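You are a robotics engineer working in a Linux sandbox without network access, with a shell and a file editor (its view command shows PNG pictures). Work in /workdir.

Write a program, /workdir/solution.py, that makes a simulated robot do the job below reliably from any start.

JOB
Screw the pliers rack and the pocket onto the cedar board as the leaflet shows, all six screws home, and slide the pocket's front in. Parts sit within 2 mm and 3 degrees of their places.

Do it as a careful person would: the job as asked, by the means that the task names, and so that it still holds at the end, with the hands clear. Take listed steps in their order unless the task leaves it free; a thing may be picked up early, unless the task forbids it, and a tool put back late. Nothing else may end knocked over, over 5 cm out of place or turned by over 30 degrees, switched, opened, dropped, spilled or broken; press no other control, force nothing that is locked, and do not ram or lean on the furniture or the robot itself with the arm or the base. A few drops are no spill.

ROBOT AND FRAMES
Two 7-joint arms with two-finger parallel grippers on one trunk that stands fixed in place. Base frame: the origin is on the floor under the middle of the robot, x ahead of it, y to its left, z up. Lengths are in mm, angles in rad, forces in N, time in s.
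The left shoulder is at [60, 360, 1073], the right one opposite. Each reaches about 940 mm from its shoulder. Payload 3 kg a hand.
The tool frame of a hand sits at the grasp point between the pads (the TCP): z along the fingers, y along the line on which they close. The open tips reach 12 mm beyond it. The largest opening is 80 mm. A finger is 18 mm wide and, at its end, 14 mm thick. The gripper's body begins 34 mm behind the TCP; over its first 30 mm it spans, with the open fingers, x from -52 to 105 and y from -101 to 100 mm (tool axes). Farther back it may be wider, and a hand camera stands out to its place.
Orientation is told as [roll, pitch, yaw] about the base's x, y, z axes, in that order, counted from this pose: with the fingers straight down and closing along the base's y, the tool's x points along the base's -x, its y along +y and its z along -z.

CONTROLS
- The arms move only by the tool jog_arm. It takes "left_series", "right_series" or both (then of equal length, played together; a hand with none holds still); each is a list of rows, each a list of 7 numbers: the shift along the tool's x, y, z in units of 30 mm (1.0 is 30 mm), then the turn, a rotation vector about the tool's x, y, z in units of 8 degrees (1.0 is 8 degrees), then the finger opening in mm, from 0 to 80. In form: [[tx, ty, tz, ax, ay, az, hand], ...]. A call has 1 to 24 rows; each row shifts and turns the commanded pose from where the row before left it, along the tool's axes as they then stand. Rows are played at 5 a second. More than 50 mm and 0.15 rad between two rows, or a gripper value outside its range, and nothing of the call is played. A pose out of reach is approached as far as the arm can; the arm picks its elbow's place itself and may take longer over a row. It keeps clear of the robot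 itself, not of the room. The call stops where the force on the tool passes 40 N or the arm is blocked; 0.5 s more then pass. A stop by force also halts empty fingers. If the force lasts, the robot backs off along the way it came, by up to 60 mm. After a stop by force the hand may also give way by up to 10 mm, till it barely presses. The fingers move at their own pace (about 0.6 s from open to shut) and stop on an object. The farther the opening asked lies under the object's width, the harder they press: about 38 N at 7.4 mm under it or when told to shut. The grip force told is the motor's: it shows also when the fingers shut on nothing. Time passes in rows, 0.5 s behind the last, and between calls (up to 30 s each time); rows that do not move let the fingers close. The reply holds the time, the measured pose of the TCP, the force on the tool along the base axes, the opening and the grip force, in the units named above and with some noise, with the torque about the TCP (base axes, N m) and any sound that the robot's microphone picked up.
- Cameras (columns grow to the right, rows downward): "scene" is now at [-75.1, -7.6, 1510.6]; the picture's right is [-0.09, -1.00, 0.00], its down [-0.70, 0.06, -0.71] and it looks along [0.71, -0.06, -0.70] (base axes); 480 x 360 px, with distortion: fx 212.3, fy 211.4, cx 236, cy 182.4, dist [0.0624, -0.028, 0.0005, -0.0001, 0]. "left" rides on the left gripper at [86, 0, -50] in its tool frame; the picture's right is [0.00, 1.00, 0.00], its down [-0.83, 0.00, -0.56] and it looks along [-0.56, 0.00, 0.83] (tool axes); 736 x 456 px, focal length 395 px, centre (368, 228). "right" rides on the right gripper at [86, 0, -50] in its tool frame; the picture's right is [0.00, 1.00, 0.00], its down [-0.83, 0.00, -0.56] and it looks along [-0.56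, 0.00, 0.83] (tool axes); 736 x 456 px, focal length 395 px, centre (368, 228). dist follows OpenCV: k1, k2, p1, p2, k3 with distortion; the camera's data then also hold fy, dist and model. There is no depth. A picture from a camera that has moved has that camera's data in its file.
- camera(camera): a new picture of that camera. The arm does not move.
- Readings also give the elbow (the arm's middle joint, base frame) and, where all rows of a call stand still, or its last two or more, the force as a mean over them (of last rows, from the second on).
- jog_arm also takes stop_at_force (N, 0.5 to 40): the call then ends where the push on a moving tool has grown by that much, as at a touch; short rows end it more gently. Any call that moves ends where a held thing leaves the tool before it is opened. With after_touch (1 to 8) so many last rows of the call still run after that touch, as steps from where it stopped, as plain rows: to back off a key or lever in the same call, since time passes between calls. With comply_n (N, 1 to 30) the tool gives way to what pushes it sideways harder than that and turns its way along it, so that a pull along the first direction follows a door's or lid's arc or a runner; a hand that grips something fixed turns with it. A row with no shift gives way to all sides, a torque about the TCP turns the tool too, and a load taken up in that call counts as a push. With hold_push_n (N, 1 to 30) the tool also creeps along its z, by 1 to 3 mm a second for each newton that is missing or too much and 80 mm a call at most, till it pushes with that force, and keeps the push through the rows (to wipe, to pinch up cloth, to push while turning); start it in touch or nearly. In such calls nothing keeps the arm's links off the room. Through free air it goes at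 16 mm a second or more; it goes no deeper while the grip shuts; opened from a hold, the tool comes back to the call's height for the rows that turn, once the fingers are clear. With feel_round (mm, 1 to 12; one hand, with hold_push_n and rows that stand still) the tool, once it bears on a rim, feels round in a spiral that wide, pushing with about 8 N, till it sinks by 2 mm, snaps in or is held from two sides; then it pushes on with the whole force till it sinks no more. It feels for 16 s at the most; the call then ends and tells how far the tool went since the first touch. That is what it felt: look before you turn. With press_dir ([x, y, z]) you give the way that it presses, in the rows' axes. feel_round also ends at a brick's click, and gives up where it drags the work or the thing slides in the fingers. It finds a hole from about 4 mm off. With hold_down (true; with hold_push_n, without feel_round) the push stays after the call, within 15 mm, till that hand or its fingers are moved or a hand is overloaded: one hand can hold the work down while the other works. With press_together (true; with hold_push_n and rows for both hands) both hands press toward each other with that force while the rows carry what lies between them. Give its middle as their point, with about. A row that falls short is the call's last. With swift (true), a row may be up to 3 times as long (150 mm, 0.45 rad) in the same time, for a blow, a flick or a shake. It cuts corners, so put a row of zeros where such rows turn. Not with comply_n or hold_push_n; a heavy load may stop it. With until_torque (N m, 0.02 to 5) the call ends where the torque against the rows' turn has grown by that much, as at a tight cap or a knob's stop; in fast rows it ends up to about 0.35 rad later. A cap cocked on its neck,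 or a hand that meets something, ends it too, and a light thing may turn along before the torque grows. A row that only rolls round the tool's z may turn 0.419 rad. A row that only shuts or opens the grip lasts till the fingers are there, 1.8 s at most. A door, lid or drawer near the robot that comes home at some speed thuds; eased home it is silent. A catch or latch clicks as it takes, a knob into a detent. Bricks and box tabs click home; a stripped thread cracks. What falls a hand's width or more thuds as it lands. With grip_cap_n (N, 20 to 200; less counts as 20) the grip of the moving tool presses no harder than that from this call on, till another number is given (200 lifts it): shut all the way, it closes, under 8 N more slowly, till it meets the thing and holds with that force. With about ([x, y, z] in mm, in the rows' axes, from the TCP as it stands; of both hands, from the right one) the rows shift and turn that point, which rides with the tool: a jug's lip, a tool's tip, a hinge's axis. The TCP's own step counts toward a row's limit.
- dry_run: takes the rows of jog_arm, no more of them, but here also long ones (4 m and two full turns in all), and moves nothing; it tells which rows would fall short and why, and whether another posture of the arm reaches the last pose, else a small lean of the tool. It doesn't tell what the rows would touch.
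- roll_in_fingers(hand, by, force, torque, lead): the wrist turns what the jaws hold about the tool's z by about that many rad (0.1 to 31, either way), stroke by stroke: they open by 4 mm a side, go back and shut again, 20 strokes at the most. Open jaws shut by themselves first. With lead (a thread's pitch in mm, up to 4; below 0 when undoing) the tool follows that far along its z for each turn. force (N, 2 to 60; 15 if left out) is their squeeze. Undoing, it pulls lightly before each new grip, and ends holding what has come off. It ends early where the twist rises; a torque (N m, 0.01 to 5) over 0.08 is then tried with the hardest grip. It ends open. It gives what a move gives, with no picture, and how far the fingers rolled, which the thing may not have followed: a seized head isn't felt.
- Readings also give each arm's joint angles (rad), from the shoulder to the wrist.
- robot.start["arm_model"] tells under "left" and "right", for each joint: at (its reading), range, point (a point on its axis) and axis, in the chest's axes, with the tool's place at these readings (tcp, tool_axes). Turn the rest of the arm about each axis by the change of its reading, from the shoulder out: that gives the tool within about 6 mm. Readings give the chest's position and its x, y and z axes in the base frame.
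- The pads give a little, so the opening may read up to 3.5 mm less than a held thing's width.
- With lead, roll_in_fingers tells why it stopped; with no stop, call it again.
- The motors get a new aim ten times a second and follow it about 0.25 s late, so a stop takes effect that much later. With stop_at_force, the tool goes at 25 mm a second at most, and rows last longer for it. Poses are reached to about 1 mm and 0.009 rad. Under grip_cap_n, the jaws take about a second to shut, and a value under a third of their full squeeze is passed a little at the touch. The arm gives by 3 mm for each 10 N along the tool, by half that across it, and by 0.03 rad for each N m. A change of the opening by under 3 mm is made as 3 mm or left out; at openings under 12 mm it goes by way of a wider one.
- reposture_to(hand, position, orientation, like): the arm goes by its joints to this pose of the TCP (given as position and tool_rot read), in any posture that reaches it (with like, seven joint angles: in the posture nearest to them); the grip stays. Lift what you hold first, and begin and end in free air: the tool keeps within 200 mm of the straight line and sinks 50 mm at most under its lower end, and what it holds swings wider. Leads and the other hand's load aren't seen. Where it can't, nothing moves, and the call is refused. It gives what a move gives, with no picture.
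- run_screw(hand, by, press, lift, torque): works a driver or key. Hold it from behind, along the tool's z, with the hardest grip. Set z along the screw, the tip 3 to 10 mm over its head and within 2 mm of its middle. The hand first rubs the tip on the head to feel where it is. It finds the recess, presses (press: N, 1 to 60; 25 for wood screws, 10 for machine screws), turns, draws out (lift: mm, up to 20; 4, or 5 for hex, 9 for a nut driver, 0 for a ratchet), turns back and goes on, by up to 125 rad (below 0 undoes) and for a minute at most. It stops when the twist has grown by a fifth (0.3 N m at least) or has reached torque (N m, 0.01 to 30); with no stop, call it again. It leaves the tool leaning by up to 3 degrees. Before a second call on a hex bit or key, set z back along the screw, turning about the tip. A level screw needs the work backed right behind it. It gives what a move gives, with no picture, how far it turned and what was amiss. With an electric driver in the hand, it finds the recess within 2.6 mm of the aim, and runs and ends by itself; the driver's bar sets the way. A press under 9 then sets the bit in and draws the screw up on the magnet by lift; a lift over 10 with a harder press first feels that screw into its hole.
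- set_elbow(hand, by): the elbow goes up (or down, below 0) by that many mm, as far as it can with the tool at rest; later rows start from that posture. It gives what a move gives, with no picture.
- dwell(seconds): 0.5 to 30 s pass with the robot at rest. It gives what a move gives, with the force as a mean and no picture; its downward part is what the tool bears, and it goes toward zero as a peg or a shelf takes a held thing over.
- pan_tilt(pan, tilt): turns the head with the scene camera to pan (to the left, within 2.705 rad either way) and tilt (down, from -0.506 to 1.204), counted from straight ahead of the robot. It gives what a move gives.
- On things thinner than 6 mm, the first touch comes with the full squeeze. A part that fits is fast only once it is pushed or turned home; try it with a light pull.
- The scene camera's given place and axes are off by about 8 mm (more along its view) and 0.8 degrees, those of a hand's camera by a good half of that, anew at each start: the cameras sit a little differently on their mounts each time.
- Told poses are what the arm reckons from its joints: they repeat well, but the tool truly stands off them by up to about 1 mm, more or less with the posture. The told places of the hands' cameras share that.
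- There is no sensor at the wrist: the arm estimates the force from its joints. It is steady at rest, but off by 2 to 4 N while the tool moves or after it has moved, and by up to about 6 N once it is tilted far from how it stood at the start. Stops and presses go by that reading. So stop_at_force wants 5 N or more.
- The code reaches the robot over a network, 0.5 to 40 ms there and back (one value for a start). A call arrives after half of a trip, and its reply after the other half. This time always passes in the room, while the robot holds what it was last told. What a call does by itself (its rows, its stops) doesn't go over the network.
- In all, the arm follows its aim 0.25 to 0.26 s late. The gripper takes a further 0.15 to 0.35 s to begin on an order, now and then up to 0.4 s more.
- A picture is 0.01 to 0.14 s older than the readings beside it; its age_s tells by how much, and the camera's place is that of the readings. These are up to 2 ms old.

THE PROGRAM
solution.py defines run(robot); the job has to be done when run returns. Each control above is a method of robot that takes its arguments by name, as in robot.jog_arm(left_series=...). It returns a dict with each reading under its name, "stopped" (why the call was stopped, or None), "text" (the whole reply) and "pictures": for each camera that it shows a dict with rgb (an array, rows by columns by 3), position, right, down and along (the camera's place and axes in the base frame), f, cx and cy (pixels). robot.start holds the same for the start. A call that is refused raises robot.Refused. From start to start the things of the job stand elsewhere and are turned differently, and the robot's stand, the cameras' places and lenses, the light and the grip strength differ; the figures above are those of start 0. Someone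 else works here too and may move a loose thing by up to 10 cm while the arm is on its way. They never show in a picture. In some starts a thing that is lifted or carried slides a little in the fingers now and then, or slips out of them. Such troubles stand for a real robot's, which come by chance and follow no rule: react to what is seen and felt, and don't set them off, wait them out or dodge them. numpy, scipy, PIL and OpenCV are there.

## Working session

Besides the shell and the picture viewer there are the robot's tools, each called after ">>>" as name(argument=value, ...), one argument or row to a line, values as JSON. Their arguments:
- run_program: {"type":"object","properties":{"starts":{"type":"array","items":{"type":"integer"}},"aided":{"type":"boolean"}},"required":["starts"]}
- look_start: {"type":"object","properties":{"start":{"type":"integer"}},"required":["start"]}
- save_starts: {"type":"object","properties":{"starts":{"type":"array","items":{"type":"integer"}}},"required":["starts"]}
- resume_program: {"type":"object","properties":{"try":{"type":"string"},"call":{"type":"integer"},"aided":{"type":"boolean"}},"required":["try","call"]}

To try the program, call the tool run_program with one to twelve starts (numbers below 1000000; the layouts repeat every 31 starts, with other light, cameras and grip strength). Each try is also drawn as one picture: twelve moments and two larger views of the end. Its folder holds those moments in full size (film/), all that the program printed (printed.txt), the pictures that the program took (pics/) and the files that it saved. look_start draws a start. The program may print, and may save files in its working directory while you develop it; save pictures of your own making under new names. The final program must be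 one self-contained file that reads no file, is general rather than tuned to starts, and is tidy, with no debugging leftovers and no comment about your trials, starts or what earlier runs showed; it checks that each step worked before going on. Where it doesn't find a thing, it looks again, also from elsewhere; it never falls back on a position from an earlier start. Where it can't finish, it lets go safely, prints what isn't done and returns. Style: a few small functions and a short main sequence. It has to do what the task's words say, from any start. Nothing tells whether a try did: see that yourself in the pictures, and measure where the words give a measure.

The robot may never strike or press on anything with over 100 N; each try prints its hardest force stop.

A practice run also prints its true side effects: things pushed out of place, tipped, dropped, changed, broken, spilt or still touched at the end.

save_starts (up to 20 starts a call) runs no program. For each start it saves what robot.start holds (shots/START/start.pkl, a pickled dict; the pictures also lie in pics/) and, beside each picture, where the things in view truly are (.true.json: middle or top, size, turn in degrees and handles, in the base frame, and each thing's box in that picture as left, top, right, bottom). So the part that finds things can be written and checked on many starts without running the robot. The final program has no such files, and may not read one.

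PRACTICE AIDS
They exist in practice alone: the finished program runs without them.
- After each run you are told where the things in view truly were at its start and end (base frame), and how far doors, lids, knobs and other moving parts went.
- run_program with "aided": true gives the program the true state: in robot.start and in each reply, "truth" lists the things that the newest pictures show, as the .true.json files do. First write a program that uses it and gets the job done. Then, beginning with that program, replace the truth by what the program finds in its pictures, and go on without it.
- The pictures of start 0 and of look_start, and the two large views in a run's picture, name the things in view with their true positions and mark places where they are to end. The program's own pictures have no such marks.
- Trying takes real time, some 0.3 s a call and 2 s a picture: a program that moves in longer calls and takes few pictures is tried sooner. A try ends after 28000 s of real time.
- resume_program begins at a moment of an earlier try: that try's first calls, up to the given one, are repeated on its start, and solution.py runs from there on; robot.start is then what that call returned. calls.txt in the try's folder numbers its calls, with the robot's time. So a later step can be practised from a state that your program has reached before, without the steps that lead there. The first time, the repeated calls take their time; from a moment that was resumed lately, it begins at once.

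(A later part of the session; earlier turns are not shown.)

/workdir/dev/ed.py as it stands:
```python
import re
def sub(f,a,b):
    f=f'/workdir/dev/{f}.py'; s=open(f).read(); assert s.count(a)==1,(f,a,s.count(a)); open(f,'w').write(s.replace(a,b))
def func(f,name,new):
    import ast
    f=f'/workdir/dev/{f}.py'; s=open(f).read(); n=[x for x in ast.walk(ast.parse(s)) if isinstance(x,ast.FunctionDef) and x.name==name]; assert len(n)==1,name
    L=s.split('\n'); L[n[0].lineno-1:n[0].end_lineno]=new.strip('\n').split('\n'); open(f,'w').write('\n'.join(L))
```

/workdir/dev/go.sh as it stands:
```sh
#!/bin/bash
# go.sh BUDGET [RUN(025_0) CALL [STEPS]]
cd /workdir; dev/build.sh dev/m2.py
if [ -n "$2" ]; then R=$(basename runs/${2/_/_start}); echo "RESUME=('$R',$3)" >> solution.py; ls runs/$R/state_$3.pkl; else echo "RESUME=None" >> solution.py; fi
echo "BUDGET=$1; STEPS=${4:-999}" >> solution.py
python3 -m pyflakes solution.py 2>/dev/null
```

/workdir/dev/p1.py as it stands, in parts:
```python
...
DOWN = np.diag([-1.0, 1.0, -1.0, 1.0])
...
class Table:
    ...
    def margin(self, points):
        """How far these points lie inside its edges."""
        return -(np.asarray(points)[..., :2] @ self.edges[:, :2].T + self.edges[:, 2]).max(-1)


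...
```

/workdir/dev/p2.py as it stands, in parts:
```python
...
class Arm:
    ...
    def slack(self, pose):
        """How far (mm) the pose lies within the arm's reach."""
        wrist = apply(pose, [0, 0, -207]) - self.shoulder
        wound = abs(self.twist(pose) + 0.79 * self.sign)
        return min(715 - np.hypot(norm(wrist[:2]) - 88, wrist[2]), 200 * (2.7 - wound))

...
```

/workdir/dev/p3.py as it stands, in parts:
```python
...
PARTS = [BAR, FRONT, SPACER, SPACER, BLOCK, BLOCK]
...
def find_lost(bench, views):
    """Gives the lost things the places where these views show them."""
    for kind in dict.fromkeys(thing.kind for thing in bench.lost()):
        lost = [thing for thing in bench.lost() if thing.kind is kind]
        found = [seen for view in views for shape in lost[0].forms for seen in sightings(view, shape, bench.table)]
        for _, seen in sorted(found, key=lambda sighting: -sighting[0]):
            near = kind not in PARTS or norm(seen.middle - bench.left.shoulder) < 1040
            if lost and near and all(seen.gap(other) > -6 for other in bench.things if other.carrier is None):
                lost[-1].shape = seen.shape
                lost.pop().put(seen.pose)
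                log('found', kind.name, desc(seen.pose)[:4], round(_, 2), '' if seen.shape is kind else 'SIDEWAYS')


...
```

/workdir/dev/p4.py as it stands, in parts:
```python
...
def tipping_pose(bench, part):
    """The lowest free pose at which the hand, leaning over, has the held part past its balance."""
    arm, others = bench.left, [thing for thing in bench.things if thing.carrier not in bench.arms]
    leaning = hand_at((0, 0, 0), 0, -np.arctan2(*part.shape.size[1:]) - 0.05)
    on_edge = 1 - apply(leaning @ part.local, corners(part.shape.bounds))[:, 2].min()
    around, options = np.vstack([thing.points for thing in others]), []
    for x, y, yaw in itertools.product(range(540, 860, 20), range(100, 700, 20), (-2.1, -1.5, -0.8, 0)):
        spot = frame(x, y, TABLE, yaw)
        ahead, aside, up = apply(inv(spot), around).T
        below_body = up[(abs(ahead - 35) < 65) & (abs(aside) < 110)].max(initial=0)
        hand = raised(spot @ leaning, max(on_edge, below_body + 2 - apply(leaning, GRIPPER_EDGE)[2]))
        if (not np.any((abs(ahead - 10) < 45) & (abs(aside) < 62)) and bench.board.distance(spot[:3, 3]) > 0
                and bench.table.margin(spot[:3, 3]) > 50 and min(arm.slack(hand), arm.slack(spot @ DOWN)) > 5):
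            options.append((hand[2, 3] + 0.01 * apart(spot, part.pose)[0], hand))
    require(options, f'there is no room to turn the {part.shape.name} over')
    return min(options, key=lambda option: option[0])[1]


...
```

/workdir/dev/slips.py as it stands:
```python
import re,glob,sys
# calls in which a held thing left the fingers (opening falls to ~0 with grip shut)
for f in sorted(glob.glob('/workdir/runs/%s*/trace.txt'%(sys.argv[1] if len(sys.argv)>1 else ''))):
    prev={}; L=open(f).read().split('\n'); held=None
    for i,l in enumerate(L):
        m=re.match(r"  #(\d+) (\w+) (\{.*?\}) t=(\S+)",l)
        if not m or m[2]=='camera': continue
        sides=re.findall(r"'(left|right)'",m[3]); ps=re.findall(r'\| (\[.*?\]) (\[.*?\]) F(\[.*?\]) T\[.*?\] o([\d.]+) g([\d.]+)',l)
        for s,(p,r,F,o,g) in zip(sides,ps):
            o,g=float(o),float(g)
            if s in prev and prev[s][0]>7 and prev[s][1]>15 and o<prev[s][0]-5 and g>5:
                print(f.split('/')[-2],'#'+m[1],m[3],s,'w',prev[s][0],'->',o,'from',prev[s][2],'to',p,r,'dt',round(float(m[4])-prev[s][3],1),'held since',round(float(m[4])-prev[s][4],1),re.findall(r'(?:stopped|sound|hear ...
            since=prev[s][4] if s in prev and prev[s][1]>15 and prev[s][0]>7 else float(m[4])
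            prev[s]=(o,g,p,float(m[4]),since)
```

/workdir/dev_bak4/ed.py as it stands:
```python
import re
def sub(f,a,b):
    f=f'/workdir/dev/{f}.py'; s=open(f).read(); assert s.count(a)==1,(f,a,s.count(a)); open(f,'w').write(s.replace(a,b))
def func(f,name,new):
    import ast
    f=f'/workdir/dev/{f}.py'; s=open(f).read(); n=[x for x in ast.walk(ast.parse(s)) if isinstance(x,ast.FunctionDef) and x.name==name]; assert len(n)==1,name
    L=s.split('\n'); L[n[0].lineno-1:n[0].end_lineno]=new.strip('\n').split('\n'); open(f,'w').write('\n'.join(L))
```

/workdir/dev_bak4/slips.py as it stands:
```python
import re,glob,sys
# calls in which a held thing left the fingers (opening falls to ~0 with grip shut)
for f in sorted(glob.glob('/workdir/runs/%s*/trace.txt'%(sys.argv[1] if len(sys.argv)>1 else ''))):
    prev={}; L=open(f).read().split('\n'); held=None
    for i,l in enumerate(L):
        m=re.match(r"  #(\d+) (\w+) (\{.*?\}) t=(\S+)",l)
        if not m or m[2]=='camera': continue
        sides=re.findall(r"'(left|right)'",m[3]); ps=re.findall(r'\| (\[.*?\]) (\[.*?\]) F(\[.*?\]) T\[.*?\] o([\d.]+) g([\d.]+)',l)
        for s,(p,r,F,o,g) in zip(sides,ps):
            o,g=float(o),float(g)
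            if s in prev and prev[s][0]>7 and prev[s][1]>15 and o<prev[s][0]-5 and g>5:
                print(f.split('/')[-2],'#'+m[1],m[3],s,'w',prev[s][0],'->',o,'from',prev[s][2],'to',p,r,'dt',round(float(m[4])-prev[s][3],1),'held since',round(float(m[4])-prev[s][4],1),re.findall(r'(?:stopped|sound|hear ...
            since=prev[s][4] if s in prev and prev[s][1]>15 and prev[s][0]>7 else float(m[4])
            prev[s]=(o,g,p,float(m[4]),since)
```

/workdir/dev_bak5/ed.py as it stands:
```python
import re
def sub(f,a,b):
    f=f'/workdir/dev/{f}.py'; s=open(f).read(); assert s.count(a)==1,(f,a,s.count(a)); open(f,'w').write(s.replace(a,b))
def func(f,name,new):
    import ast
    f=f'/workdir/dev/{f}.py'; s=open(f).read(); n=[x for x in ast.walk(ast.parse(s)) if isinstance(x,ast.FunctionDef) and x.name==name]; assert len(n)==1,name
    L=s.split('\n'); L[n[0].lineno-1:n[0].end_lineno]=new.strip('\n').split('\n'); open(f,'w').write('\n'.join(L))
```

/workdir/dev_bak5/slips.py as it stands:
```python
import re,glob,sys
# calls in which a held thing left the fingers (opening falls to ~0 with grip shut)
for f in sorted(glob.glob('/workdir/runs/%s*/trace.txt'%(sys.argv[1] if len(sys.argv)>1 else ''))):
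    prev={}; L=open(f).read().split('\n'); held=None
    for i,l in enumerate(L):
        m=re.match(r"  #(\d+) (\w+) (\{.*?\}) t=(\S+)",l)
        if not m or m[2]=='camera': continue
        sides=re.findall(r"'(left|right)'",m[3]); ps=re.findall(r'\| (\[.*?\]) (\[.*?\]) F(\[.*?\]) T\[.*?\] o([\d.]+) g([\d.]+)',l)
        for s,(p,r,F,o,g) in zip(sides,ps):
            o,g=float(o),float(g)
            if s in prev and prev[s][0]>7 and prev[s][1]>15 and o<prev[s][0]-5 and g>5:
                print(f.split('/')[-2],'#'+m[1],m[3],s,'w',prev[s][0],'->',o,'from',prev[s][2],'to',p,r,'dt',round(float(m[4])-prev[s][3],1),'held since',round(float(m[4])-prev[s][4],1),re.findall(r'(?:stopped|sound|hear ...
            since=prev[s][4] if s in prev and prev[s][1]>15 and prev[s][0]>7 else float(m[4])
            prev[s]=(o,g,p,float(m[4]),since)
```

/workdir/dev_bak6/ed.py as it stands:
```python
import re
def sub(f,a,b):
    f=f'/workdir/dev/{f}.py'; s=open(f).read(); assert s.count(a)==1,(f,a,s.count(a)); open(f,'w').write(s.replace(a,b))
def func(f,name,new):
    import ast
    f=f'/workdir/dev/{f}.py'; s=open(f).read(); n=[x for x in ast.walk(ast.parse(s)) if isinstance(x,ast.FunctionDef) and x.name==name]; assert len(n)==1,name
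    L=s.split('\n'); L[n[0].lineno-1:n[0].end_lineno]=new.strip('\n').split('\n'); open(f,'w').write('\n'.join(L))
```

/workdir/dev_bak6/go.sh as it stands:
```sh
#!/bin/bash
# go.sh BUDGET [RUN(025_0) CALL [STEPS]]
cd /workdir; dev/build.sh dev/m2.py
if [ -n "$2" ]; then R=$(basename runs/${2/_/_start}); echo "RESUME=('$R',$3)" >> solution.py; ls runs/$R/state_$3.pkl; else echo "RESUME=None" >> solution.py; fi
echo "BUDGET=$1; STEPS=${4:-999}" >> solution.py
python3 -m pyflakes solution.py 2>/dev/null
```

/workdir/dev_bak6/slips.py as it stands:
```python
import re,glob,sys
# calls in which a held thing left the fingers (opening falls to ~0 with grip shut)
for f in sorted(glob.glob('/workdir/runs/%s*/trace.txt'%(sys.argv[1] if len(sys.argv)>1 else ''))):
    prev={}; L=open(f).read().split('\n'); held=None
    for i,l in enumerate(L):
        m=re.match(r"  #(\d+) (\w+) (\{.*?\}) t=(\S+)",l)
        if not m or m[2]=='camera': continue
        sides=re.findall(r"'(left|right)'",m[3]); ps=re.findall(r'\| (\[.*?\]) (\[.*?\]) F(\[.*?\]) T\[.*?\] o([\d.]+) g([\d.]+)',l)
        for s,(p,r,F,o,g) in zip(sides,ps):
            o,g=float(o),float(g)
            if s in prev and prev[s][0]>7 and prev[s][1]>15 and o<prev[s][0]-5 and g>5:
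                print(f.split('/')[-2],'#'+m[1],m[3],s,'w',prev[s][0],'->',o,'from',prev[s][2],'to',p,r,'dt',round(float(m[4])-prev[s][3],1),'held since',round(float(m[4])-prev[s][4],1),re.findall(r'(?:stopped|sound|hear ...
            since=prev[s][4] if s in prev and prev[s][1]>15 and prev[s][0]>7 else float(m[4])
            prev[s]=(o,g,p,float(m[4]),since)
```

```bash
cd /workdir; R=$(ls -d runs/047*); grep -v "camera\|settle" $R/trace.txt | grep -B4 "PRINT" | sed 's/ T\[.*\] o/ o/; s/\(left\|right\) joints allow[^]]*\]//g' | cut -c1-230; python3 dev/slips.py 2>&1 | tail -20
```

```text
grasp [0.4, 0.4, 0.0, -0.01, 0.0, 0.0] [0.1, 0.5, -0.6, -0.43, -0.01, -0.01] 0.7
  #155 jog_arm {'left': 6} t=253.8 | [757.0, 378.9, 813.3] [-0.002, -0.148, -1.498] F[1.6, -0.4, -0.1] o71.3 g35.0 J[-0.3, 0.8, 0.3, 1.6, -0.1, 0.8, -1.5] 
tip over [760.0, 380.0, 772.1, 59.68, -34.87, 180.0]
  #156 jog_arm {'left': 13} t=255.6 | [758.9, 378.8, 838.7] [0.005, 0.209, -1.787] F[0.4, -0.6, 1.3] o0.0 g24.6 J[-0.1, 0.7, 0.1, 1.6, -0.4, 0.8, -1.5]  stopped in row 5 (left hand): the held thing left the tool; the commanded pos
PRINT Trying to cycle: the left hand was stopped (stopped in row 5 (left hand): the held thing left the tool; the commanded pose is now the measured one).
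--
  #175 jog_arm {'left': 3} t=290.2 | [820.2, 180.4, 786.4] [0.002, 0.964, -2.098] F[-0.6, 0.0, 0.8] o65.5 g0.0 J[0.6, 1.2, -0.4, 1.1, -0.7, 1.0, -1.1] 
  #176 jog_arm {'left': 5} t=291.7 | [820.0, 180.2, 836.5] [0.002, 0.964, -2.098] F[-0.1, -1.4, 0.2] o65.5 g0.1 J[0.6, 1.1, -0.4, 1.2, -0.8, 1.0, -1.2] 
  #177 jog_arm {'left': 20} t=293.6 | [810.2, 183.9, 874.6] [0.004, 0.726, -1.633] F[0.0, -0.6, 0.4] o65.5 g0.1 J[0.5, 1.4, -0.3, 0.4, -0.4, 1.6, -1.2] left hand out of reach, approached as far as the arm can: row 6 (row 6: the ar
  #178 jog_arm {'left': 14} t=294.3 | [809.4, 183.8, 874.9] [0.002, 0.717, -1.625] F[-0.4, -0.8, 0.3] o65.5 g0.1 J[0.5, 1.4, -0.3, 0.4, -0.4, 1.6, -1.2] left hand out of reach, approached as far as the arm can: row 1 (row 1: the a
PRINT Trying to cycle: the left hand does not get to its place.
--
  #225 jog_arm {'left': 4, 'stop_at_force': 15} t=374.4 | [597.2, 415.7, 761.7] [0.0, -0.15, -2.086] F[0.9, 0.4, 0.6] o79.9 g0.1 J[-0.3, 0.6, 0.1, 2.2, 0.1, 0.5, -2.3] 
  #226 jog_arm {'left': 6} t=376.5 | [597.2, 415.7, 761.6] [0.0, -0.15, -2.079] F[0.7, 0.5, 0.3] o71.5 g34.8 J[-0.3, 0.6, 0.1, 2.2, 0.1, 0.5, -2.3] 
grasp [-0.3, -0.0, 0.0, 0.2, 0.0, 0.0] [-0.3, 0.3, -0.6, -0.17, 0.02, 0.01] 0.65
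  #228 jog_arm {'left': 6} t=378.5 | [597.1, 415.9, 801.1] [0.0, -0.15, -2.079] F[0.6, 0.3, 0.0] o61.4 g0.1 J[-0.3, 0.5, 0.1, 2.2, 0.1, 0.6, -2.3]  stopped in row 6 (left hand): the held thing left the tool; the commanded pose is 
PRINT Trying to cycle: the left hand was stopped (stopped in row 6 (left hand): the held thing left the tool; the commanded pose is now the measured one).
--
  #256 jog_arm {'left': 4, 'stop_at_force': 15} t=422.9 | [680.4, 462.2, 762.0] [0.003, -0.152, -1.545] F[0.8, 0.6, 0.9] o79.4 g0.1 J[-0.6, 0.8, 0.4, 1.8, -0.3, 0.6, -1.6] 
  #257 jog_arm {'left': 6} t=425.1 | [680.4, 462.2, 762.1] [0.003, -0.152, -1.545] F[0.9, 0.6, 0.9] o55.7 g35.0 J[-0.6, 0.8, 0.4, 1.8, -0.3, 0.6, -1.6] 
grasp [0.5, 0.0, 0.0, 0.08, 0.0, 0.0] [0.4, -0.1, -1.1, -0.05, -0.23, -0.13] 0.64
  #259 jog_arm {'left': 6} t=426.9 | [680.2, 462.3, 801.7] [0.003, -0.152, -1.545] F[0.3, 0.7, -0.1] o55.7 g34.6 J[-0.6, 0.7, 0.4, 1.9, -0.2, 0.7, -1.6] 
PRINT Trying to cycle: there is no room to turn the grooved block over.
036_start125 #407 {'left': 14} left w 25.3 -> 0.0 from [753.9, 274.7, 797.4] to [738.6, 206.2, 849.7] [0.003, 0.002, 0.55] dt 1.3 held since 3.1 ['heard: thud stopped in row 4 (left hand): the held thing left the tool; the commanded pose is now the measured one']
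036_start133 #114 {'left': 6} left w 23.4 -> 0.0 from [651.4, -31.5, 755.9] to [651.7, -30.7, 794.9] [-0.003, -0.005, -1.605] dt 1.6 held since 1.6 ['stopped in row 6 (left hand): the held thing left the tool; the commanded pose is now the measured one']
037_start127 #120 {'left': 6} left w 31.3 -> 0.0 from [640.0, 242.9, 757.2] to [639.8, 243.5, 797.0] [0.005, -0.003, -0.005] dt 1.7 held since 1.7 ['stopped in row 6 (left hand): the held thing left the tool; the commanded pose is now the measured one']
037_start131 #413 {'left': 21} left w 25.4 -> 0.0 from [800.7, 238.5, 798.1] to [763.5, 149.0, 827.7] [0.002, 0.0, -0.045] dt 1.6 held since 3.3 ['stopped in row 7 (left hand): the held thing left the tool; the commanded pose is now the measured one']
037_start137 #133 {'left': 6} left w 31.2 -> 0.0 from [661.6, 384.4, 758.7] to [660.4, 383.9, 798.6] [0.003, -0.005, 0.01] dt 1.7 held since 1.7 ['stopped in row 6 (left hand): the held thing left the tool; the commanded pose is now the measured one']
037_start137 #394 {'left': 6} left w 25.6 -> 0.0 from [741.0, 456.8, 758.7] to [741.5, 457.2, 793.4] [0.002, -0.002, -0.011] dt 1.3 held since 1.3 ['stopped in row 5 (left hand): the held thing left the tool; the commanded pose is now the measured one']
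043_start161 #237 {'left': 6} left w 23.1 -> 0.0 from [641.1, 439.3, 755.3] to [640.9, 439.6, 795.2] [-0.002, -0.001, 1.574] dt 1.4 held since 1.4 ['stopped in row 6 (left hand): the held thing left the tool; the commanded pose is now the measured one']
043_start164 #86 {'left': 16} left w 25.3 -> 0.0 from [829.9, 196.7, 798.8] to [800.0, 220.3, 826.7] [0.005, -0.055, 0.194] dt 1.4 held since 3.2 ['stopped in row 4 (left hand): the held thing left the tool; the commanded pose is now the measured one']
043_start169 #193 {'left': 6} left w 23.1 -> 0.0 from [580.7, 439.7, 754.8] to [579.5, 439.9, 789.5] [0.007, -0.007, 1.566] dt 1.4 held since 1.4 ['stopped in row 5 (left hand): the held thing left the tool; the commanded pose is now the measured one']
047_start168 #156 {'left': 13} left w 71.3 -> 0.0 from [757.0, 378.9, 813.3] to [758.9, 378.8, 838.7] [0.005, 0.209, -1.787] dt 1.8 held since 3.6 ['stopped in row 5 (left hand): the held thing left the tool; the commanded pose is now the measured one']
```

```bash
cd /workdir/dev; cat > /tmp/e6.py <<'E'
import sys; sys.path.insert(0,'/workdir/dev')
from ed import *
sub('p4',"(abs(ahead - 10) < 45) & (abs(aside) < 62))","(abs(ahead) < 34) & (abs(aside) < part.width / 2 + 24))")
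sub('p4',"bench.table.margin(spot[:3, 3]) > 50 and min(arm.slack(hand), arm.slack(spot @ DOWN)) > 5)","bench.table.margin(spot[:3, 3]) > 45 and min(arm.slack(hand), arm.slack(spot @ DOWN) - 50) > 5)")
sub('p4',"range(540, 860, 20), range(100, 700, 20), (-2.1","range(540, 820, 15), range(100, 700, 15), (-2.1")
sub('p3',"""            near = kind not in PARTS or norm(seen.middle - bench.left.shoulder) < 1040
            if lost and near and""","""            in_reach = kind not in PARTS or norm(seen.middle - bench.left.shoulder) < 1040
            if lost and in_reach and""")
E
python3 /tmp/e6.py; ./go.sh 10
```

```text
(no output)
```

>>> run_program(
  starts=[156,157,159,169,171,172,176,177,180,182],
)

```text
start 156: the program ran to its end; ended at 960 s after 587 calls; force stops 0; side effects: none; picture: runs/048_start156/film.png
truly, at the start (base frame, mm): cedar board middle [805.0, -62.0, 749.0], turned -75.0 degrees; walnut spacer middle [619.0, 209.0, 750.0], turned 174.0 degrees; walnut spacer middle [651.0, 310.0, 750.0], turned 167.0 degrees; pliers bar middle [610.0, -64.0, 747.0], turned -61.0 degrees; grooved cherry block middle [920.0, 215.0, 750.0], turned -176.0 degrees; grooved cherry block middle [752.0, 275.0, 750.0], turned 36.0 degrees; pocket front middle [881.0, 375.0, 750.0], turned -146.0 degrees; wood screw middle [570.0, -234.0, 761.0], turned -104.0 degrees; wood screw middle [562.0, -263.0, 761.0], turned -104.0 degrees; wood screw middle [555.0, -292.0, 761.0], turned -104.0 degrees; wood screw middle [599.0, -241.0, 761.0], turned -104.0 degrees; wood screw middle [591.0, -270.0, 761.0], turned -104.0 degrees; wood screw middle [584.0, -300.0, 761.0], turned -104.0 degrees; electric cross screwdriver middle [811.0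, -373.0, 899.0], turned -69.0 degrees; screw stand middle [576.0, -267.0, 754.0], turned -104.0 degrees; way bar (green end pushed in: it drives in; red: o middle [806.0, -374.0, 848.0], slid to 5.0 (shut -5.0, open 5.0)
truly, at the end (base frame, mm): cedar board middle [643.0, 17.0, 749.0], turned -79.0 degrees; walnut spacer middle [642.0, 22.0, 766.0], turned -169.0 degrees; walnut spacer middle [615.0, 160.0, 766.0], turned -169.0 degrees; pliers bar middle [609.0, 87.0, 783.0], turned -79.0 degrees; grooved cherry block middle [656.0, -48.0, 766.0], turned -170.0 degrees; grooved cherry block middle [671.0, -126.0, 766.0], turned 10.0 degrees; pocket front middle [668.0, -86.0, 775.0], turned -79.0 degrees; wood screw middle [662.0, 25.0, 760.0], turned 169.0 degrees; wood screw middle [656.0, -48.0, 760.0], turned 94.0 degrees; wood screw middle [671.0, -127.0, 760.0], turned 101.0 degrees; electric cross screwdriver middle [810.0, -376.0, 899.0], turned -69.0 degrees; way bar (green end pushed in: it drives in; red: o middle [806.0, -376.0, 848.0], slid to 5.0 (shut -5.0, open 5.0); cross screwdriver middle [841.0, -451.0, 841.0], turned -69.0 degrees; screw stand middle [565.0, -250.0, 754.0], turned -106.0 degrees; electric cross screwdriver shaft middle [811.0, -373.0, 795.0], turned to -17659.2 degrees (shut 0.0, open 360.0); tool block middle [826.0, -412.0, 775.0], turned -69.0 degrees
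truly, parts that move: way bar (green end pushed in: it drives in; red: o slides from -5 (shut) to 5 (open) mm: 5 at the start, 5 to 5 on the way, 5 at the end; electric cross screwdriver shaft turns from 0 (shut) to 360 (open) degrees: 0 at the start, -17659.2 to 0 on the way, -17659.2 at the end
Trying to place the left spacer: the spacer is not where it was seen.

start 157: the program ran to its end; ended at 774 s after 477 calls; force stops 0; side effects: none; picture: runs/048_start157/film.png
truly, at the start (base frame, mm): cedar board middle [775.0, 50.0, 749.0], turned -85.0 degrees; walnut spacer middle [635.0, 308.0, 750.0], turned 171.0 degrees; walnut spacer middle [628.0, 381.0, 750.0], turned -166.0 degrees; pliers bar middle [604.0, 122.0, 747.0], turned -102.0 degrees; grooved cherry block middle [839.0, 293.0, 750.0], turned 162.0 degrees; pocket front middle [736.0, 446.0, 750.0], turned -130.0 degrees; wood screw middle [677.0, -222.0, 761.0], turned -111.0 degrees; wood screw middle [666.0, -250.0, 761.0], turned -111.0 degrees; wood screw middle [655.0, -278.0, 761.0], turned -111.0 degrees; wood screw middle [705.0, -233.0, 761.0], turned -111.0 degrees; wood screw middle [694.0, -261.0, 761.0], turned -111.0 degrees; wood screw middle [683.0, -289.0, 761.0], turned -111.0 degrees; screw stand middle [680.0, -255.0, 754.0], turned -111.0 degrees; electric cross screwdriver middle [928.0, -256.0, 899.0], turned -77.0 degrees; way bar (green end pushed in: it drives in; red: o middle [924.0, -257.0, 848.0], slid to 5.0 (shut -5.0, open 5.0); cross screwdriver middle [947.0, -338.0, 841.0], turned -77.0 degrees
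truly, at the end (base frame, mm): cedar board middle [677.0, 42.0, 749.0], turned -86.0 degrees; walnut spacer middle [668.0, 187.0, 766.0], turned -177.0 degrees; walnut spacer middle [677.0, 47.0, 766.0], turned -176.0 degrees; pliers bar middle [653.0, 115.0, 783.0], turned 94.0 degrees; grooved cherry block middle [681.0, -24.0, 766.0], turned -177.0 degrees; grooved cherry block middle [686.0, -104.0, 766.0], turned 3.0 degrees; pocket front middle [689.0, -64.0, 775.0], turned -86.0 degrees; wood screw middle [696.0, 48.0, 760.0], turned 127.0 degrees; wood screw middle [681.0, -24.0, 760.0], turned 88.0 degrees; wood screw middle [686.0, -104.0, 760.0], turned 151.0 degrees; screw stand middle [677.0, -256.0, 754.0], turned -111.0 degrees
truly, parts that move: way bar (green end pushed in: it drives in; red: o slides from -5 (shut) to 5 (open) mm: 5 at the start, 5 to 5 on the way, 5 at the end; electric cross screwdriver shaft turns from 0 (shut) to 360 (open) degrees: 0 at the start, -14298.4 to 0 on the way, -14298.4 at the end

start 159: the program ran to its end; ended at 796 s after 502 calls; force stops 0; side effects: none; picture: runs/048_start159/film.png
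truly, at the start (base frame, mm): cedar board middle [783.0, -186.0, 749.0], turned -91.0 degrees; walnut spacer middle [615.0, 93.0, 750.0], turned -176.0 degrees; walnut spacer middle [645.0, 203.0, 750.0], turned 147.0 degrees; pliers bar middle [587.0, -143.0, 747.0], turned -81.0 degrees; grooved cherry block middle [830.0, 43.0, 750.0], turned -152.0 degrees; grooved cherry block middle [882.0, 195.0, 750.0], turned 21.0 degrees; pocket front middle [819.0, 277.0, 750.0], turned -120.0 degrees; wood screw middle [615.0, -292.0, 761.0], turned -111.0 degrees; wood screw middle [604.0, -320.0, 761.0], turned -111.0 degrees; wood screw middle [593.0, -348.0, 761.0], turned -111.0 degrees; wood screw middle [643.0, -303.0, 761.0], turned -111.0 degrees; wood screw middle [632.0, -331.0, 761.0], turned -111.0 degrees; wood screw middle [621.0, -359.0, 761.0], turned -111.0 degrees; screw stand middle [617.0, -326.0, 754.0], turned -111.0 degrees; cross screwdriver middle [795.0, -529.0, 841.0], turned -122.0 degrees; electric cross screwdriver middle [839.0, -458.0, 899.0], turned -122.0 degrees
truly, at the end (base frame, mm): cedar board middle [650.0, -16.0, 749.0], turned -95.0 degrees; walnut spacer middle [651.0, -11.0, 766.0], turned 175.0 degrees; walnut spacer middle [664.0, 128.0, 766.0], turned 175.0 degrees; pliers bar middle [637.0, 60.0, 783.0], turned -95.0 degrees; grooved cherry block middle [644.0, -82.0, 766.0], turned 174.0 degrees; grooved cherry block middle [637.0, -162.0, 766.0], turned -6.0 degrees; pocket front middle [645.0, -122.0, 775.0], turned -95.0 degrees; wood screw middle [670.0, -13.0, 760.0], turned 135.0 degrees; wood screw middle [644.0, -82.0, 760.0], turned 166.0 degrees; wood screw middle [636.0, -161.0, 760.0], turned 109.0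 degrees; cross screwdriver middle [795.0, -529.0, 841.0], turned -122.0 degrees; electric cross screwdriver middle [841.0, -457.0, 899.0], turned -122.0 degrees; screw stand middle [612.0, -325.0, 754.0], turned -112.0 degrees; way bar (green end pushed in: it drives in; red: o middle [836.0, -455.0, 848.0], slid to 5.0 (shut -5.0, open 5.0); electric cross screwdriver shaft middle [840.0, -458.0, 795.0], turned to -15125.7 degrees (shut 0.0, open 360.0); tool block middle [817.0, -494.0, 775.0], turned -122.0 degrees
truly, parts that move: way bar (green end pushed in: it drives in; red: o slides from -5 (shut) to 5 (open) mm: 5 at the start, 5 to 5 on the way, 5 at the end; electric cross screwdriver shaft turns from 0 (shut) to 360 (open) degrees: 0 at the start, -15125.7 to 0 on the way, -15125.7 at the end

start 169: the program ran to its end; ended at 797 s after 492 calls; force stops 0; side effects: none; picture: runs/048_start169/film.png
truly, at the start (base frame, mm): cedar board middle [788.0, -65.0, 749.0], turned -109.0 degrees; walnut spacer middle [670.0, 180.0, 750.0], turned 152.0 degrees; walnut spacer middle [649.0, 290.0, 750.0], turned 170.0 degrees; pliers bar middle [621.0, -76.0, 747.0], turned -89.0 degrees; grooved cherry block middle [923.0, 194.0, 750.0], turned 153.0 degrees; grooved cherry block middle [752.0, 289.0, 750.0], turned -12.0 degrees; pocket front middle [725.0, 387.0, 750.0], turned 115.0 degrees; wood screw middle [580.0, -329.0, 761.0], turned -53.0 degrees; wood screw middle [598.0, -353.0, 761.0], turned -53.0 degrees; wood screw middle [616.0, -377.0, 761.0], turned -53.0 degrees; wood screw middle [604.0, -311.0, 761.0], turned -53.0 degrees; wood screw middle [622.0, -335.0, 761.0], turned -53.0 degrees; wood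 screw middle [640.0, -359.0, 761.0], turned -53.0 degrees; screw stand middle [609.0, -344.0, 754.0], turned -53.0 degrees; cross screwdriver middle [788.0, -435.0, 841.0], turned -123.0 degrees; electric cross screwdriver middle [833.0, -365.0, 899.0], turned -123.0 degrees
truly, at the end (base frame, mm): cedar board middle [675.0, -10.0, 749.0], turned -103.0 degrees; walnut spacer middle [708.0, 131.0, 766.0], turned 166.0 degrees; walnut spacer middle [676.0, -6.0, 766.0], turned 167.0 degrees; pliers bar middle [672.0, 67.0, 783.0], turned 77.0 degrees; grooved cherry block middle [660.0, -75.0, 766.0], turned 166.0 degrees; grooved cherry block middle [641.0, -153.0, 766.0], turned -14.0 degrees; pocket front middle [655.0, -115.0, 775.0], turned -103.0 degrees; wood screw middle [659.0, -75.0, 760.0], turned -177.0 degrees; wood screw middle [695.0, -10.0, 760.0], turned -143.0 degrees; wood screw middle [657.0, -1.0, 774.0], turned 65.0 degrees; wood screw middle [641.0, -153.0, 760.0], turned 25.0 degrees; cross screwdriver middle [788.0, -435.0, 841.0], turned -123.0 degrees; electric cross screwdriver middle [832.0, -364.0, 899.0], turned -123.0 degrees; screw stand middle [607.0, -345.0, 754.0], turned -52.0 degrees; way bar (green end pushed in: it drives in; red: o middle [829.0, -362.0, 848.0], slid to 5.0 (shut -5.0, open 5.0); tool block middle [810.0, -401.0, 775.0], turned -123.0 degrees
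truly, parts that move: way bar (green end pushed in: it drives in; red: o slides from -5 (shut) to 5 (open) mm: 5 at the start, 5 to 5 on the way, 5 at the end; electric cross screwdriver shaft turns from 0 (shut) to 360 (open) degrees: 0 at the start, -14667.9 to 0 on the way, -14667.9 at the end
Trying to get ready: the left hand was stopped (stopped in row 6 (left hand): the held thing left the tool; the commanded pose is now the measured one).

start 171: the program ran to its end; ended at 782 s after 488 calls; force stops 0; side effects: none; picture: runs/048_start171/film.png
truly, at the start (base frame, mm): cedar board middle [784.0, -36.0, 749.0], turned -79.0 degrees; walnut spacer middle [626.0, 177.0, 750.0], turned 178.0 degrees; walnut spacer middle [700.0, 266.0, 750.0], turned 158.0 degrees; pliers bar middle [603.0, -69.0, 747.0], turned -111.0 degrees; grooved cherry block middle [755.0, 196.0, 750.0], turned -155.0 degrees; grooved cherry block middle [822.0, 303.0, 750.0], turned -4.0 degrees; pocket front middle [837.0, 370.0, 750.0], turned 179.0 degrees; wood screw middle [662.0, -284.0, 761.0], turned -67.0 degrees; wood screw middle [674.0, -311.0, 761.0], turned -67.0 degrees; wood screw middle [686.0, -339.0, 761.0], turned -67.0 degrees; wood screw middle [690.0, -272.0, 761.0], turned -67.0 degrees; wood screw middle [702.0, -299.0, 761.0], turned -67.0 degrees; wood screw middle [714.0, -327.0, 761.0], turned -67.0 degrees; screw stand middle [687.0, -306.0, 754.0], turned -67.0 degrees; electric cross screwdriver middle [822.0, -341.0, 899.0], turned -100.0 degrees; way bar (green end pushed in: it drives in; red: o middle [818.0, -340.0, 848.0], slid to 5.0 (shut -5.0, open 5.0)
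truly, at the end (base frame, mm): cedar board middle [661.0, 39.0, 749.0], turned -82.0 degrees; walnut spacer middle [660.0, 44.0, 766.0], turned -172.0 degrees; walnut spacer middle [642.0, 183.0, 766.0], turned -173.0 degrees; pliers bar middle [631.0, 111.0, 783.0], turned 98.0 degrees; grooved cherry block middle [670.0, -26.0, 766.0], turned -173.0 degrees; grooved cherry block middle [681.0, -106.0, 766.0], turned 7.0 degrees; pocket front middle [680.0, -65.0, 775.0], turned -82.0 degrees; wood screw middle [670.0, -26.0, 760.0], turned -26.0 degrees; wood screw middle [680.0, 47.0, 760.0], turned -127.0 degrees; wood screw middle [640.0, 41.0, 774.0], turned 26.0 degrees; wood screw middle [680.0, -105.0, 760.0], turned -126.0 degrees; cross screwdriver middle [809.0, -424.0, 841.0], turned -100.0 degrees; electric cross screwdriver middle [821.0, -342.0, 899.0], turned -100.0 degrees; way bar (green end pushed in: it drives in; red: o middle [817.0, -341.0, 848.0], slid to 5.0 (shut -5.0, open 5.0); screw stand middle [685.0, -306.0, 754.0], turned -66.0 degrees; electric cross screwdriver shaft middle [823.0, -342.0, 795.0], turned to -14622.1 degrees (shut 0.0, open 360.0)
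truly, parts that move: way bar (green end pushed in: it drives in; red: o slides from -5 (shut) to 5 (open) mm: 5 at the start, 5 to 5 on the way, 5 at the end; electric cross screwdriver shaft turns from 0 (shut) to 360 (open) degrees: 0 at the start, -14622.1 to 0 on the way, -14622.1 at the end

start 172: the program ran to its end; ended at 809 s after 514 calls; force stops 0; side effects: none; picture: runs/048_start172/film.png
truly, at the start (base frame, mm): cedar board middle [811.0, -48.0, 749.0], turned -113.0 degrees; walnut spacer middle [716.0, 191.0, 750.0], turned 178.0 degrees; walnut spacer middle [678.0, 257.0, 750.0], turned -152.0 degrees; pliers bar middle [626.0, -18.0, 747.0], turned -86.0 degrees; grooved cherry block middle [833.0, 214.0, 750.0], turned 176.0 degrees; grooved cherry block middle [814.0, 272.0, 750.0], turned 25.0 degrees; pocket front middle [766.0, 372.0, 750.0], turned -32.0 degrees; wood screw middle [718.0, -297.0, 761.0], turned -107.0 degrees; wood screw middle [709.0, -326.0, 761.0], turned -107.0 degrees; wood screw middle [701.0, -355.0, 761.0], turned -107.0 degrees; wood screw middle [747.0, -306.0, 761.0], turned -107.0 degrees; wood screw middle [738.0, -335.0, 761.0], turned -107.0 degrees; wood screw middle [729.0, -363.0, 761.0], turned -107.0 degrees; screw stand middle [723.0, -330.0, 754.0], turned -107.0 degrees; electric cross screwdriver middle [886.0, -325.0, 899.0], turned -72.0 degrees; way bar (green end pushed in: it drives in; red: o middle [882.0, -327.0, 848.0], slid to 5.0 (shut -5.0, open 5.0)
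truly, at the end (base frame, mm): 
truly, parts that move: way bar (green end pushed in: it drives in; red: o slides from -5 (shut) to 5 (open) mm: 5 at the start, 5 to 5 on the way, 5 at the end; electric cross screwdriver shaft turns from 0 (shut) to 360 (open) degrees: 0 at the start, -14626.9 to 0 on the way, -14626.9 at the end
Trying to put the driver back: the right hand was stopped (stopped in row 4 (right hand): the force on the tool changed by as much as was asked; the commanded pose now lies on the row's line, as far along as the tool got).
Trying to fetch the front: the pocket front is not where it was seen.

start 176: the program ran to its end; ended at 788 s after 492 calls; force stops 0; side effects: none; picture: runs/048_start176/film.png
truly, at the start (base frame, mm): cedar board middle [753.0, -1.0, 749.0], turned -96.0 degrees; walnut spacer middle [668.0, 253.0, 750.0], turned -160.0 degrees; walnut spacer middle [676.0, 326.0, 750.0], turned -153.0 degrees; pliers bar middle [603.0, 72.0, 747.0], turned -92.0 degrees; grooved cherry block middle [758.0, 256.0, 750.0], turned 168.0 degrees; grooved cherry block middle [882.0, 304.0, 750.0], turned 10.0 degrees; pocket front middle [907.0, 388.0, 750.0], turned -67.0 degrees; wood screw middle [568.0, -206.0, 761.0], turned -56.0 degrees; wood screw middle [585.0, -230.0, 761.0], turned -56.0 degrees; wood screw middle [602.0, -255.0, 761.0], turned -56.0 degrees; wood screw middle [593.0, -189.0, 761.0], turned -56.0 degrees; wood screw middle [610.0, -214.0, 761.0], turned -56.0 degrees; wood screw middle [627.0, -238.0, 761.0], turned -56.0 degrees; electric cross screwdriver middle [741.0, -307.0, 899.0], turned -83.0 degrees; way bar (green end pushed in: it drives in; red: o middle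 [737.0, -308.0, 848.0], slid to 5.0 (shut -5.0, open 5.0); screw stand middle [597.0, -222.0, 754.0], turned -56.0 degrees
truly, at the end (base frame, mm): cedar board middle [661.0, 31.0, 749.0], turned -95.0 degrees; walnut spacer middle [661.0, 35.0, 766.0], turned 174.0 degrees; walnut spacer middle [674.0, 175.0, 766.0], turned 175.0 degrees; pliers bar middle [648.0, 107.0, 783.0], turned 85.0 degrees; grooved cherry block middle [655.0, -35.0, 766.0], turned 174.0 degrees; grooved cherry block middle [648.0, -115.0, 766.0], turned -6.0 degrees; pocket front middle [656.0, -75.0, 775.0], turned -95.0 degrees; wood screw middle [655.0, -35.0, 760.0], turned -174.0 degrees; wood screw middle [681.0, 34.0, 760.0], turned -171.0 degrees; wood screw middle [647.0, -115.0, 760.0], turned 161.0 degrees; electric cross screwdriver middle [740.0, -307.0, 899.0], turned -83.0 degrees; cross screwdriver middle [752.0, -390.0, 841.0], turned -83.0 degrees; way bar (green end pushed in: it drives in; red: o middle [736.0, -308.0, 848.0], slid to 5.0 (shut -5.0, open 5.0); electric cross screwdriver shaft middle [742.0, -307.0, 795.0], turned to -14297.2 degrees (shut 0.0, open 360.0); tool block middle [747.0, -349.0, 775.0], turned -83.0 degrees; screw stand middle [591.0, -224.0, 754.0], turned -55.0 degrees
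truly, parts that move: way bar (green end pushed in: it drives in; red: o slides from -5 (shut) to 5 (open) mm: 5 at the start, 5 to 5 on the way, 5 at the end; electric cross screwdriver shaft turns from 0 (shut) to 360 (open) degrees: 0 at the start, -14297.2 to 0 on the way, -14297.2 at the end

start 177: the program ran to its end; ended at 773 s after 470 calls; force stops 0; side effects: none; picture: runs/048_start177/film.png
truly, at the start (base frame, mm): cedar board middle [785.0, -61.0, 749.0], turned -89.0 degrees; walnut spacer middle [707.0, 200.0, 750.0], turned -170.0 degrees; walnut spacer middle [596.0, 257.0, 750.0], turned -154.0 degrees; pliers bar middle [626.0, 57.0, 747.0], turned -56.0 degrees; grooved cherry block middle [871.0, 212.0, 750.0], turned 174.0 degrees; grooved cherry block middle [729.0, 265.0, 750.0], turned -22.0 degrees; pocket front middle [854.0, 396.0, 750.0], turned 114.0 degrees; wood screw middle [681.0, -366.0, 761.0], turned -55.0 degrees; wood screw middle [698.0, -391.0, 761.0], turned -55.0 degrees; wood screw middle [715.0, -415.0, 761.0], turned -55.0 degrees; wood screw middle [705.0, -349.0, 761.0], turned -55.0 degrees; wood screw middle [722.0, -374.0, 761.0], turned -55.0 degrees; wood screw middle [739.0, -398.0, 761.0], turned -55.0 degrees; screw stand middle [710.0, -382.0, 754.0], turned -55.0 degrees; cross screwdriver middle [931.0, -292.0, 841.0], turned -102.0 degrees; electric cross screwdriver middle [947.0, -210.0, 899.0], turned -102.0 degrees
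truly, at the end (base frame, mm): cedar board middle [661.0, 9.0, 749.0], turned -91.0 degrees; walnut spacer middle [661.0, 14.0, 766.0], turned 178.0 degrees; walnut spacer middle [663.0, 154.0, 766.0], turned 179.0 degrees; pliers bar middle [643.0, 84.0, 783.0], turned -91.0 degrees; grooved cherry block middle [660.0, -57.0, 766.0], turned 178.0 degrees; grooved cherry block middle [658.0, -137.0, 766.0], turned -2.0 degrees; pocket front middle [664.0, -97.0, 775.0], turned -91.0 degrees; wood screw middle [660.0, -57.0, 760.0], turned -161.0 degrees; wood screw middle [681.0, 13.0, 760.0], turned -112.0 degrees; wood screw middle [641.0, 14.0, 774.0], turned 130.0 degrees; wood screw middle [658.0, -137.0, 760.0], turned -25.0 degrees; screw stand middle [708.0, -383.0, 754.0], turned -54.0 degrees
truly, parts that move: way bar (green end pushed in: it drives in; red: o slides from -5 (shut) to 5 (open) mm: 5 at the start, 5 to 5 on the way, 5 at the end; electric cross screwdriver shaft turns from 0 (shut) to 360 (open) degrees: 0 at the start, 0 to 0 on the way, 0 at the end

start 180: the program ran to its end; ended at 1383 s after 826 calls; force stops 0; side effects: none; picture: runs/048_start180/film.png
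truly, at the start (base frame, mm): cedar board middle [777.0, -156.0, 749.0], turned -84.0 degrees; walnut spacer middle [697.0, 90.0, 750.0], turned -147.0 degrees; walnut spacer middle [594.0, 155.0, 750.0], turned 162.0 degrees; pliers bar middle [620.0, -72.0, 747.0], turned -90.0 degrees; grooved cherry block middle [838.0, 111.0, 750.0], turned 168.0 degrees; grooved cherry block middle [694.0, 163.0, 750.0], turned 18.0 degrees; pocket front middle [670.0, 251.0, 750.0], turned -51.0 degrees; wood screw middle [610.0, -385.0, 761.0], turned -120.0 degrees; wood screw middle [596.0, -412.0, 761.0], turned -120.0 degrees; wood screw middle [581.0, -438.0, 761.0], turned -120.0 degrees; wood screw middle [637.0, -400.0, 761.0], turned -120.0 degrees; wood screw middle [622.0, -426.0, 761.0], turned -120.0 degrees; wood screw middle [607.0, -452.0, 761.0], turned -120.0 degrees; screw stand middle [608.0, -419.0, 754.0], turned -120.0 degrees; electric cross screwdriver middle [768.0, -464.0, 899.0], turned -68.0 degrees; way bar (green end pushed in: it drives in; red: o middle [764.0, -466.0, 848.0], slid to 5.0 (shut -5.0, open 5.0)
truly, at the end (base frame, mm): cedar board middle [585.0, 24.0, 749.0], turned -105.0 degrees; walnut spacer middle [586.0, 29.0, 766.0], turned 165.0 degrees; walnut spacer middle [623.0, 165.0, 766.0], turned 164.0 degrees; pliers bar middle [585.0, 102.0, 783.0], turned -105.0 degrees; grooved cherry block middle [568.0, -39.0, 766.0], turned 164.0 degrees; grooved cherry block middle [547.0, -117.0, 766.0], turned 164.0 degrees; pocket front middle [548.0, -76.0, 786.0], turned -106.0 degrees; electric cross screwdriver middle [767.0, -461.0, 899.0], turned -69.0 degrees; way bar (green end pushed in: it drives in; red: o middle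 [763.0, -464.0, 848.0], slid to 5.0 (shut -5.0, open 5.0); screw stand middle [599.0, -418.0, 754.0], turned -119.0 degrees; cross screwdriver middle [800.0, -541.0, 841.0], turned -68.0 degrees; electric cross screwdriver shaft middle [768.0, -463.0, 795.0], turned to -13835.7 degrees (shut 0.0, open 360.0); tool block middle [784.0, -503.0, 775.0], turned -68.0 degrees
truly, parts that move: way bar (green end pushed in: it drives in; red: o slides from -5 (shut) to 5 (open) mm: 5 at the start, 5 to 5 on the way, 5 at the end; electric cross screwdriver shaft turns from 0 (shut) to 360 (open) degrees: 0 at the start, -13835.7 to 0 on the way, -13835.7 at the end
Trying to place the right spacer: the left hand was stopped (stopped in row 20 (left hand): the held thing left the tool; the commanded pose is now the measured one).
Trying to place the right block: the left hand does not settle at its place.
Trying to get ready: the grooved block has slipped out of the fingers.
Trying to get ready: not found: grooved block.
Trying to get ready: not found: grooved block.
Trying to place the right block: the grooved block is not where it was seen.
Trying to place the right block: the grooved block is not where it was seen.
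Trying to place the right block: the grooved block is not where it was seen.
Trying to set the front into the grooves: the front does not go into the grooves.
Trying to set the front into the grooves: the front does not go into the grooves.
Not done: set the front into the grooves

start 182: the program ran to its end; ended at 810 s after 514 calls; force stops 0; side effects: none; picture: runs/048_start182/film.png
truly, at the start (base frame, mm): cedar board middle [783.0, -74.0, 749.0], turned -93.0 degrees; walnut spacer middle [720.0, 173.0, 750.0], turned -174.0 degrees; walnut spacer middle [612.0, 279.0, 750.0], turned 154.0 degrees; pliers bar middle [596.0, 17.0, 747.0], turned -81.0 degrees; grooved cherry block middle [857.0, 201.0, 750.0], turned -150.0 degrees; grooved cherry block middle [934.0, 216.0, 750.0], turned 0.0 degrees; pocket front middle [773.0, 366.0, 750.0], turned -90.0 degrees; wood screw middle [593.0, -337.0, 761.0], turned -59.0 degrees; wood screw middle [608.0, -363.0, 761.0], turned -59.0 degrees; wood screw middle [624.0, -389.0, 761.0], turned -59.0 degrees; wood screw middle [619.0, -322.0, 761.0], turned -59.0 degrees; wood screw middle [634.0, -347.0, 761.0], turned -59.0 degrees; wood screw middle [650.0, -373.0, 761.0], turned -59.0 degrees; screw stand middle [621.0, -355.0, 754.0], turned -59.0 degrees
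truly, at the end (base frame, mm): cedar board middle [674.0, 6.0, 749.0], turned -95.0 degrees; walnut spacer middle [674.0, 11.0, 766.0], turned 174.0 degrees; walnut spacer middle [688.0, 151.0, 766.0], turned 174.0 degrees; pliers bar middle [661.0, 83.0, 783.0], turned -96.0 degrees; grooved cherry block middle [668.0, -59.0, 766.0], turned 173.0 degrees; grooved cherry block middle [660.0, -139.0, 766.0], turned -7.0 degrees; pocket front middle [669.0, -100.0, 775.0], turned -95.0 degrees; wood screw middle [667.0, -60.0, 760.0], turned 4.0 degrees; wood screw middle [694.0, 9.0, 760.0], turned -121.0 degrees; wood screw middle [660.0, -139.0, 760.0], turned 153.0 degrees; screw stand middle [616.0, -357.0, 754.0], turned -58.0 degrees; cross screwdriver middle [865.0, -449.0, 841.0], turned -105.0 degrees; electric cross screwdriver middle [884.0, -367.0, 899.0], turned -105.0 degrees; way bar (green end pushed in: it drives in; red: o middle [880.0, -366.0, 848.0], slid to 5.0 (shut -5.0, open 5.0); electric cross screwdriver shaft middle [886.0, -368.0, 795.0], turned to -14439.5 degrees (shut 0.0, open 360.0); tool block middle [875.0, -409.0, 775.0], turned -105.0 degrees
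truly, parts that move: way bar (green end pushed in: it drives in; red: o slides from -5 (shut) to 5 (open) mm: 5 at the start, 5 to 5 on the way, 5 at the end; electric cross screwdriver shaft turns from 0 (shut) to 360 (open) degrees: 0 at the start, -14439.5 to 0 on the way, -14439.5 at the end
```

```bash
cd /workdir; python3 dev/sum.py 048_180 | sed -n '/place right spacer/,$p' | cut -c1-230; python3 dev/sum.py 048_172 | tail -9 | cut -c1-260
```

```text
201 place right spacer: !!the held thing left the tool; the commanded pose is now the measured one).
211 get ready:
234 place right spacer: M[0.92 0.65 0.9] M[0.19 0.49 0.88]
266 screw right spacer: P[2.1 0.4 2.6] <rests -1.,-0.2>18.1 6.9 <15 -0.3,-0.3>5.3 2.9 <19 -0.5,0.>0.1 <29 -0.6,-0.>-2.6 -2.6 =[0.12]
296 place bar: M[2.53 0.91 0.98] M[1.19 1.15 0.97]
334 start bar: P[2.1 0.1 2.6] <rests 0.2,-0.1>18.2 12.5 <15 -0.2,-0.7>10.8 8.6
356 screw bar: P[1.8 0. 2.7] <rests 1.4,-0.2>17.7 12.5 <15 0.2,0.3>10.4 <19 0.2,0.2>7.3 4.7 3.1 1.8 0.7 <29 0.1,0.2>-2.5 -3. -3. =[-0.37]
385 screw bar: <rests -0.1,0.5>17.5 10.1 <15 -0.8,-0.4>7.5 <19 -0.2,-0.4>4.9 2.7 1.2 <29 -0.2,-0.3>-2.5 -3.1 -3.1 =[-0.39]
404 place left block: park M[0.43 0.17 0.81]
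446 screw left block: P[2.3 -0. 2.2] <rests 0.3,-0.1>18.7 7.3 <15 -0.7,0.3>4.8 2.6 <19 -1.,0.5>-0.3 <29 -0.7,0.4>-2.6 -2.8 =[-0.06]
476 place right block: !!the left hand does not settle at its place.
495 get ready: park !!the grooved block has slipped out of the fingers.
503 get ready: !!grooved block.
526 get ready: !!grooved block.
549 get ready:
564 place right block: !!the grooved block is not where it was seen.
572 get ready:
580 place right block: park !!the grooved block is not where it was seen.
609 get ready:
614 place right block: !!the grooved block is not where it was seen.
621 get ready:
626 place right block: M[0.62 0.4 0.71]
649 screw right block: P[1.7 0.3 2.6] <rests 0.5,0.5>19.1 7.1 <15 -1.,-0.4>5.1 2.7 <19 -1.,0.1>0.2 <29 -0.6,-0.>-1.3 -1.2 =[1.36]
678 put driver back:
691 fetch front: M[1.67 1.49 0.91]
711 set front into grooves: A[55.6,2.2,0.3] A[55.6,2.0,-1.3] A[55.8,3.2,1.0] A[55.8,1.9,-0.4] A[56.1,3.7,2.1] !!the front does not go into the grooves.
758 get ready: park
772 set front into grooves: A[55.9,1.4,-0.7] A[55.5,1.7,-1.3] A[55.7,3.2,1.3] A[56.0,1.8,-1.7] A[55.8,3.7,2.0] !!the front does not go into the grooves.
814 clear hands: park !!set the front into the grooves
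416 put driver back: !!the force on the tool changed by as much as was asked; the commanded pose now lies on the row's line, as far along as the tool got).
424 get ready:
430 put driver back:
443 fetch front: !!the pocket front is not where it was seen.
445 get ready:
451 fetch front: M[0.85 1.07 0.9]
476 set front into grooves: A[46.9,0.4,0.1] A[40.1,-0.6,0.2]
498 push front home: A[29.9,0.0,0.2] A[13.5,0.4,-0.0] A[0.0,-0.4,0.0] !!front in [-0.1, 1.7, -2.1, 1.2, 1.57, 0.65] 0.9285714285714286
509 clear hands:
```

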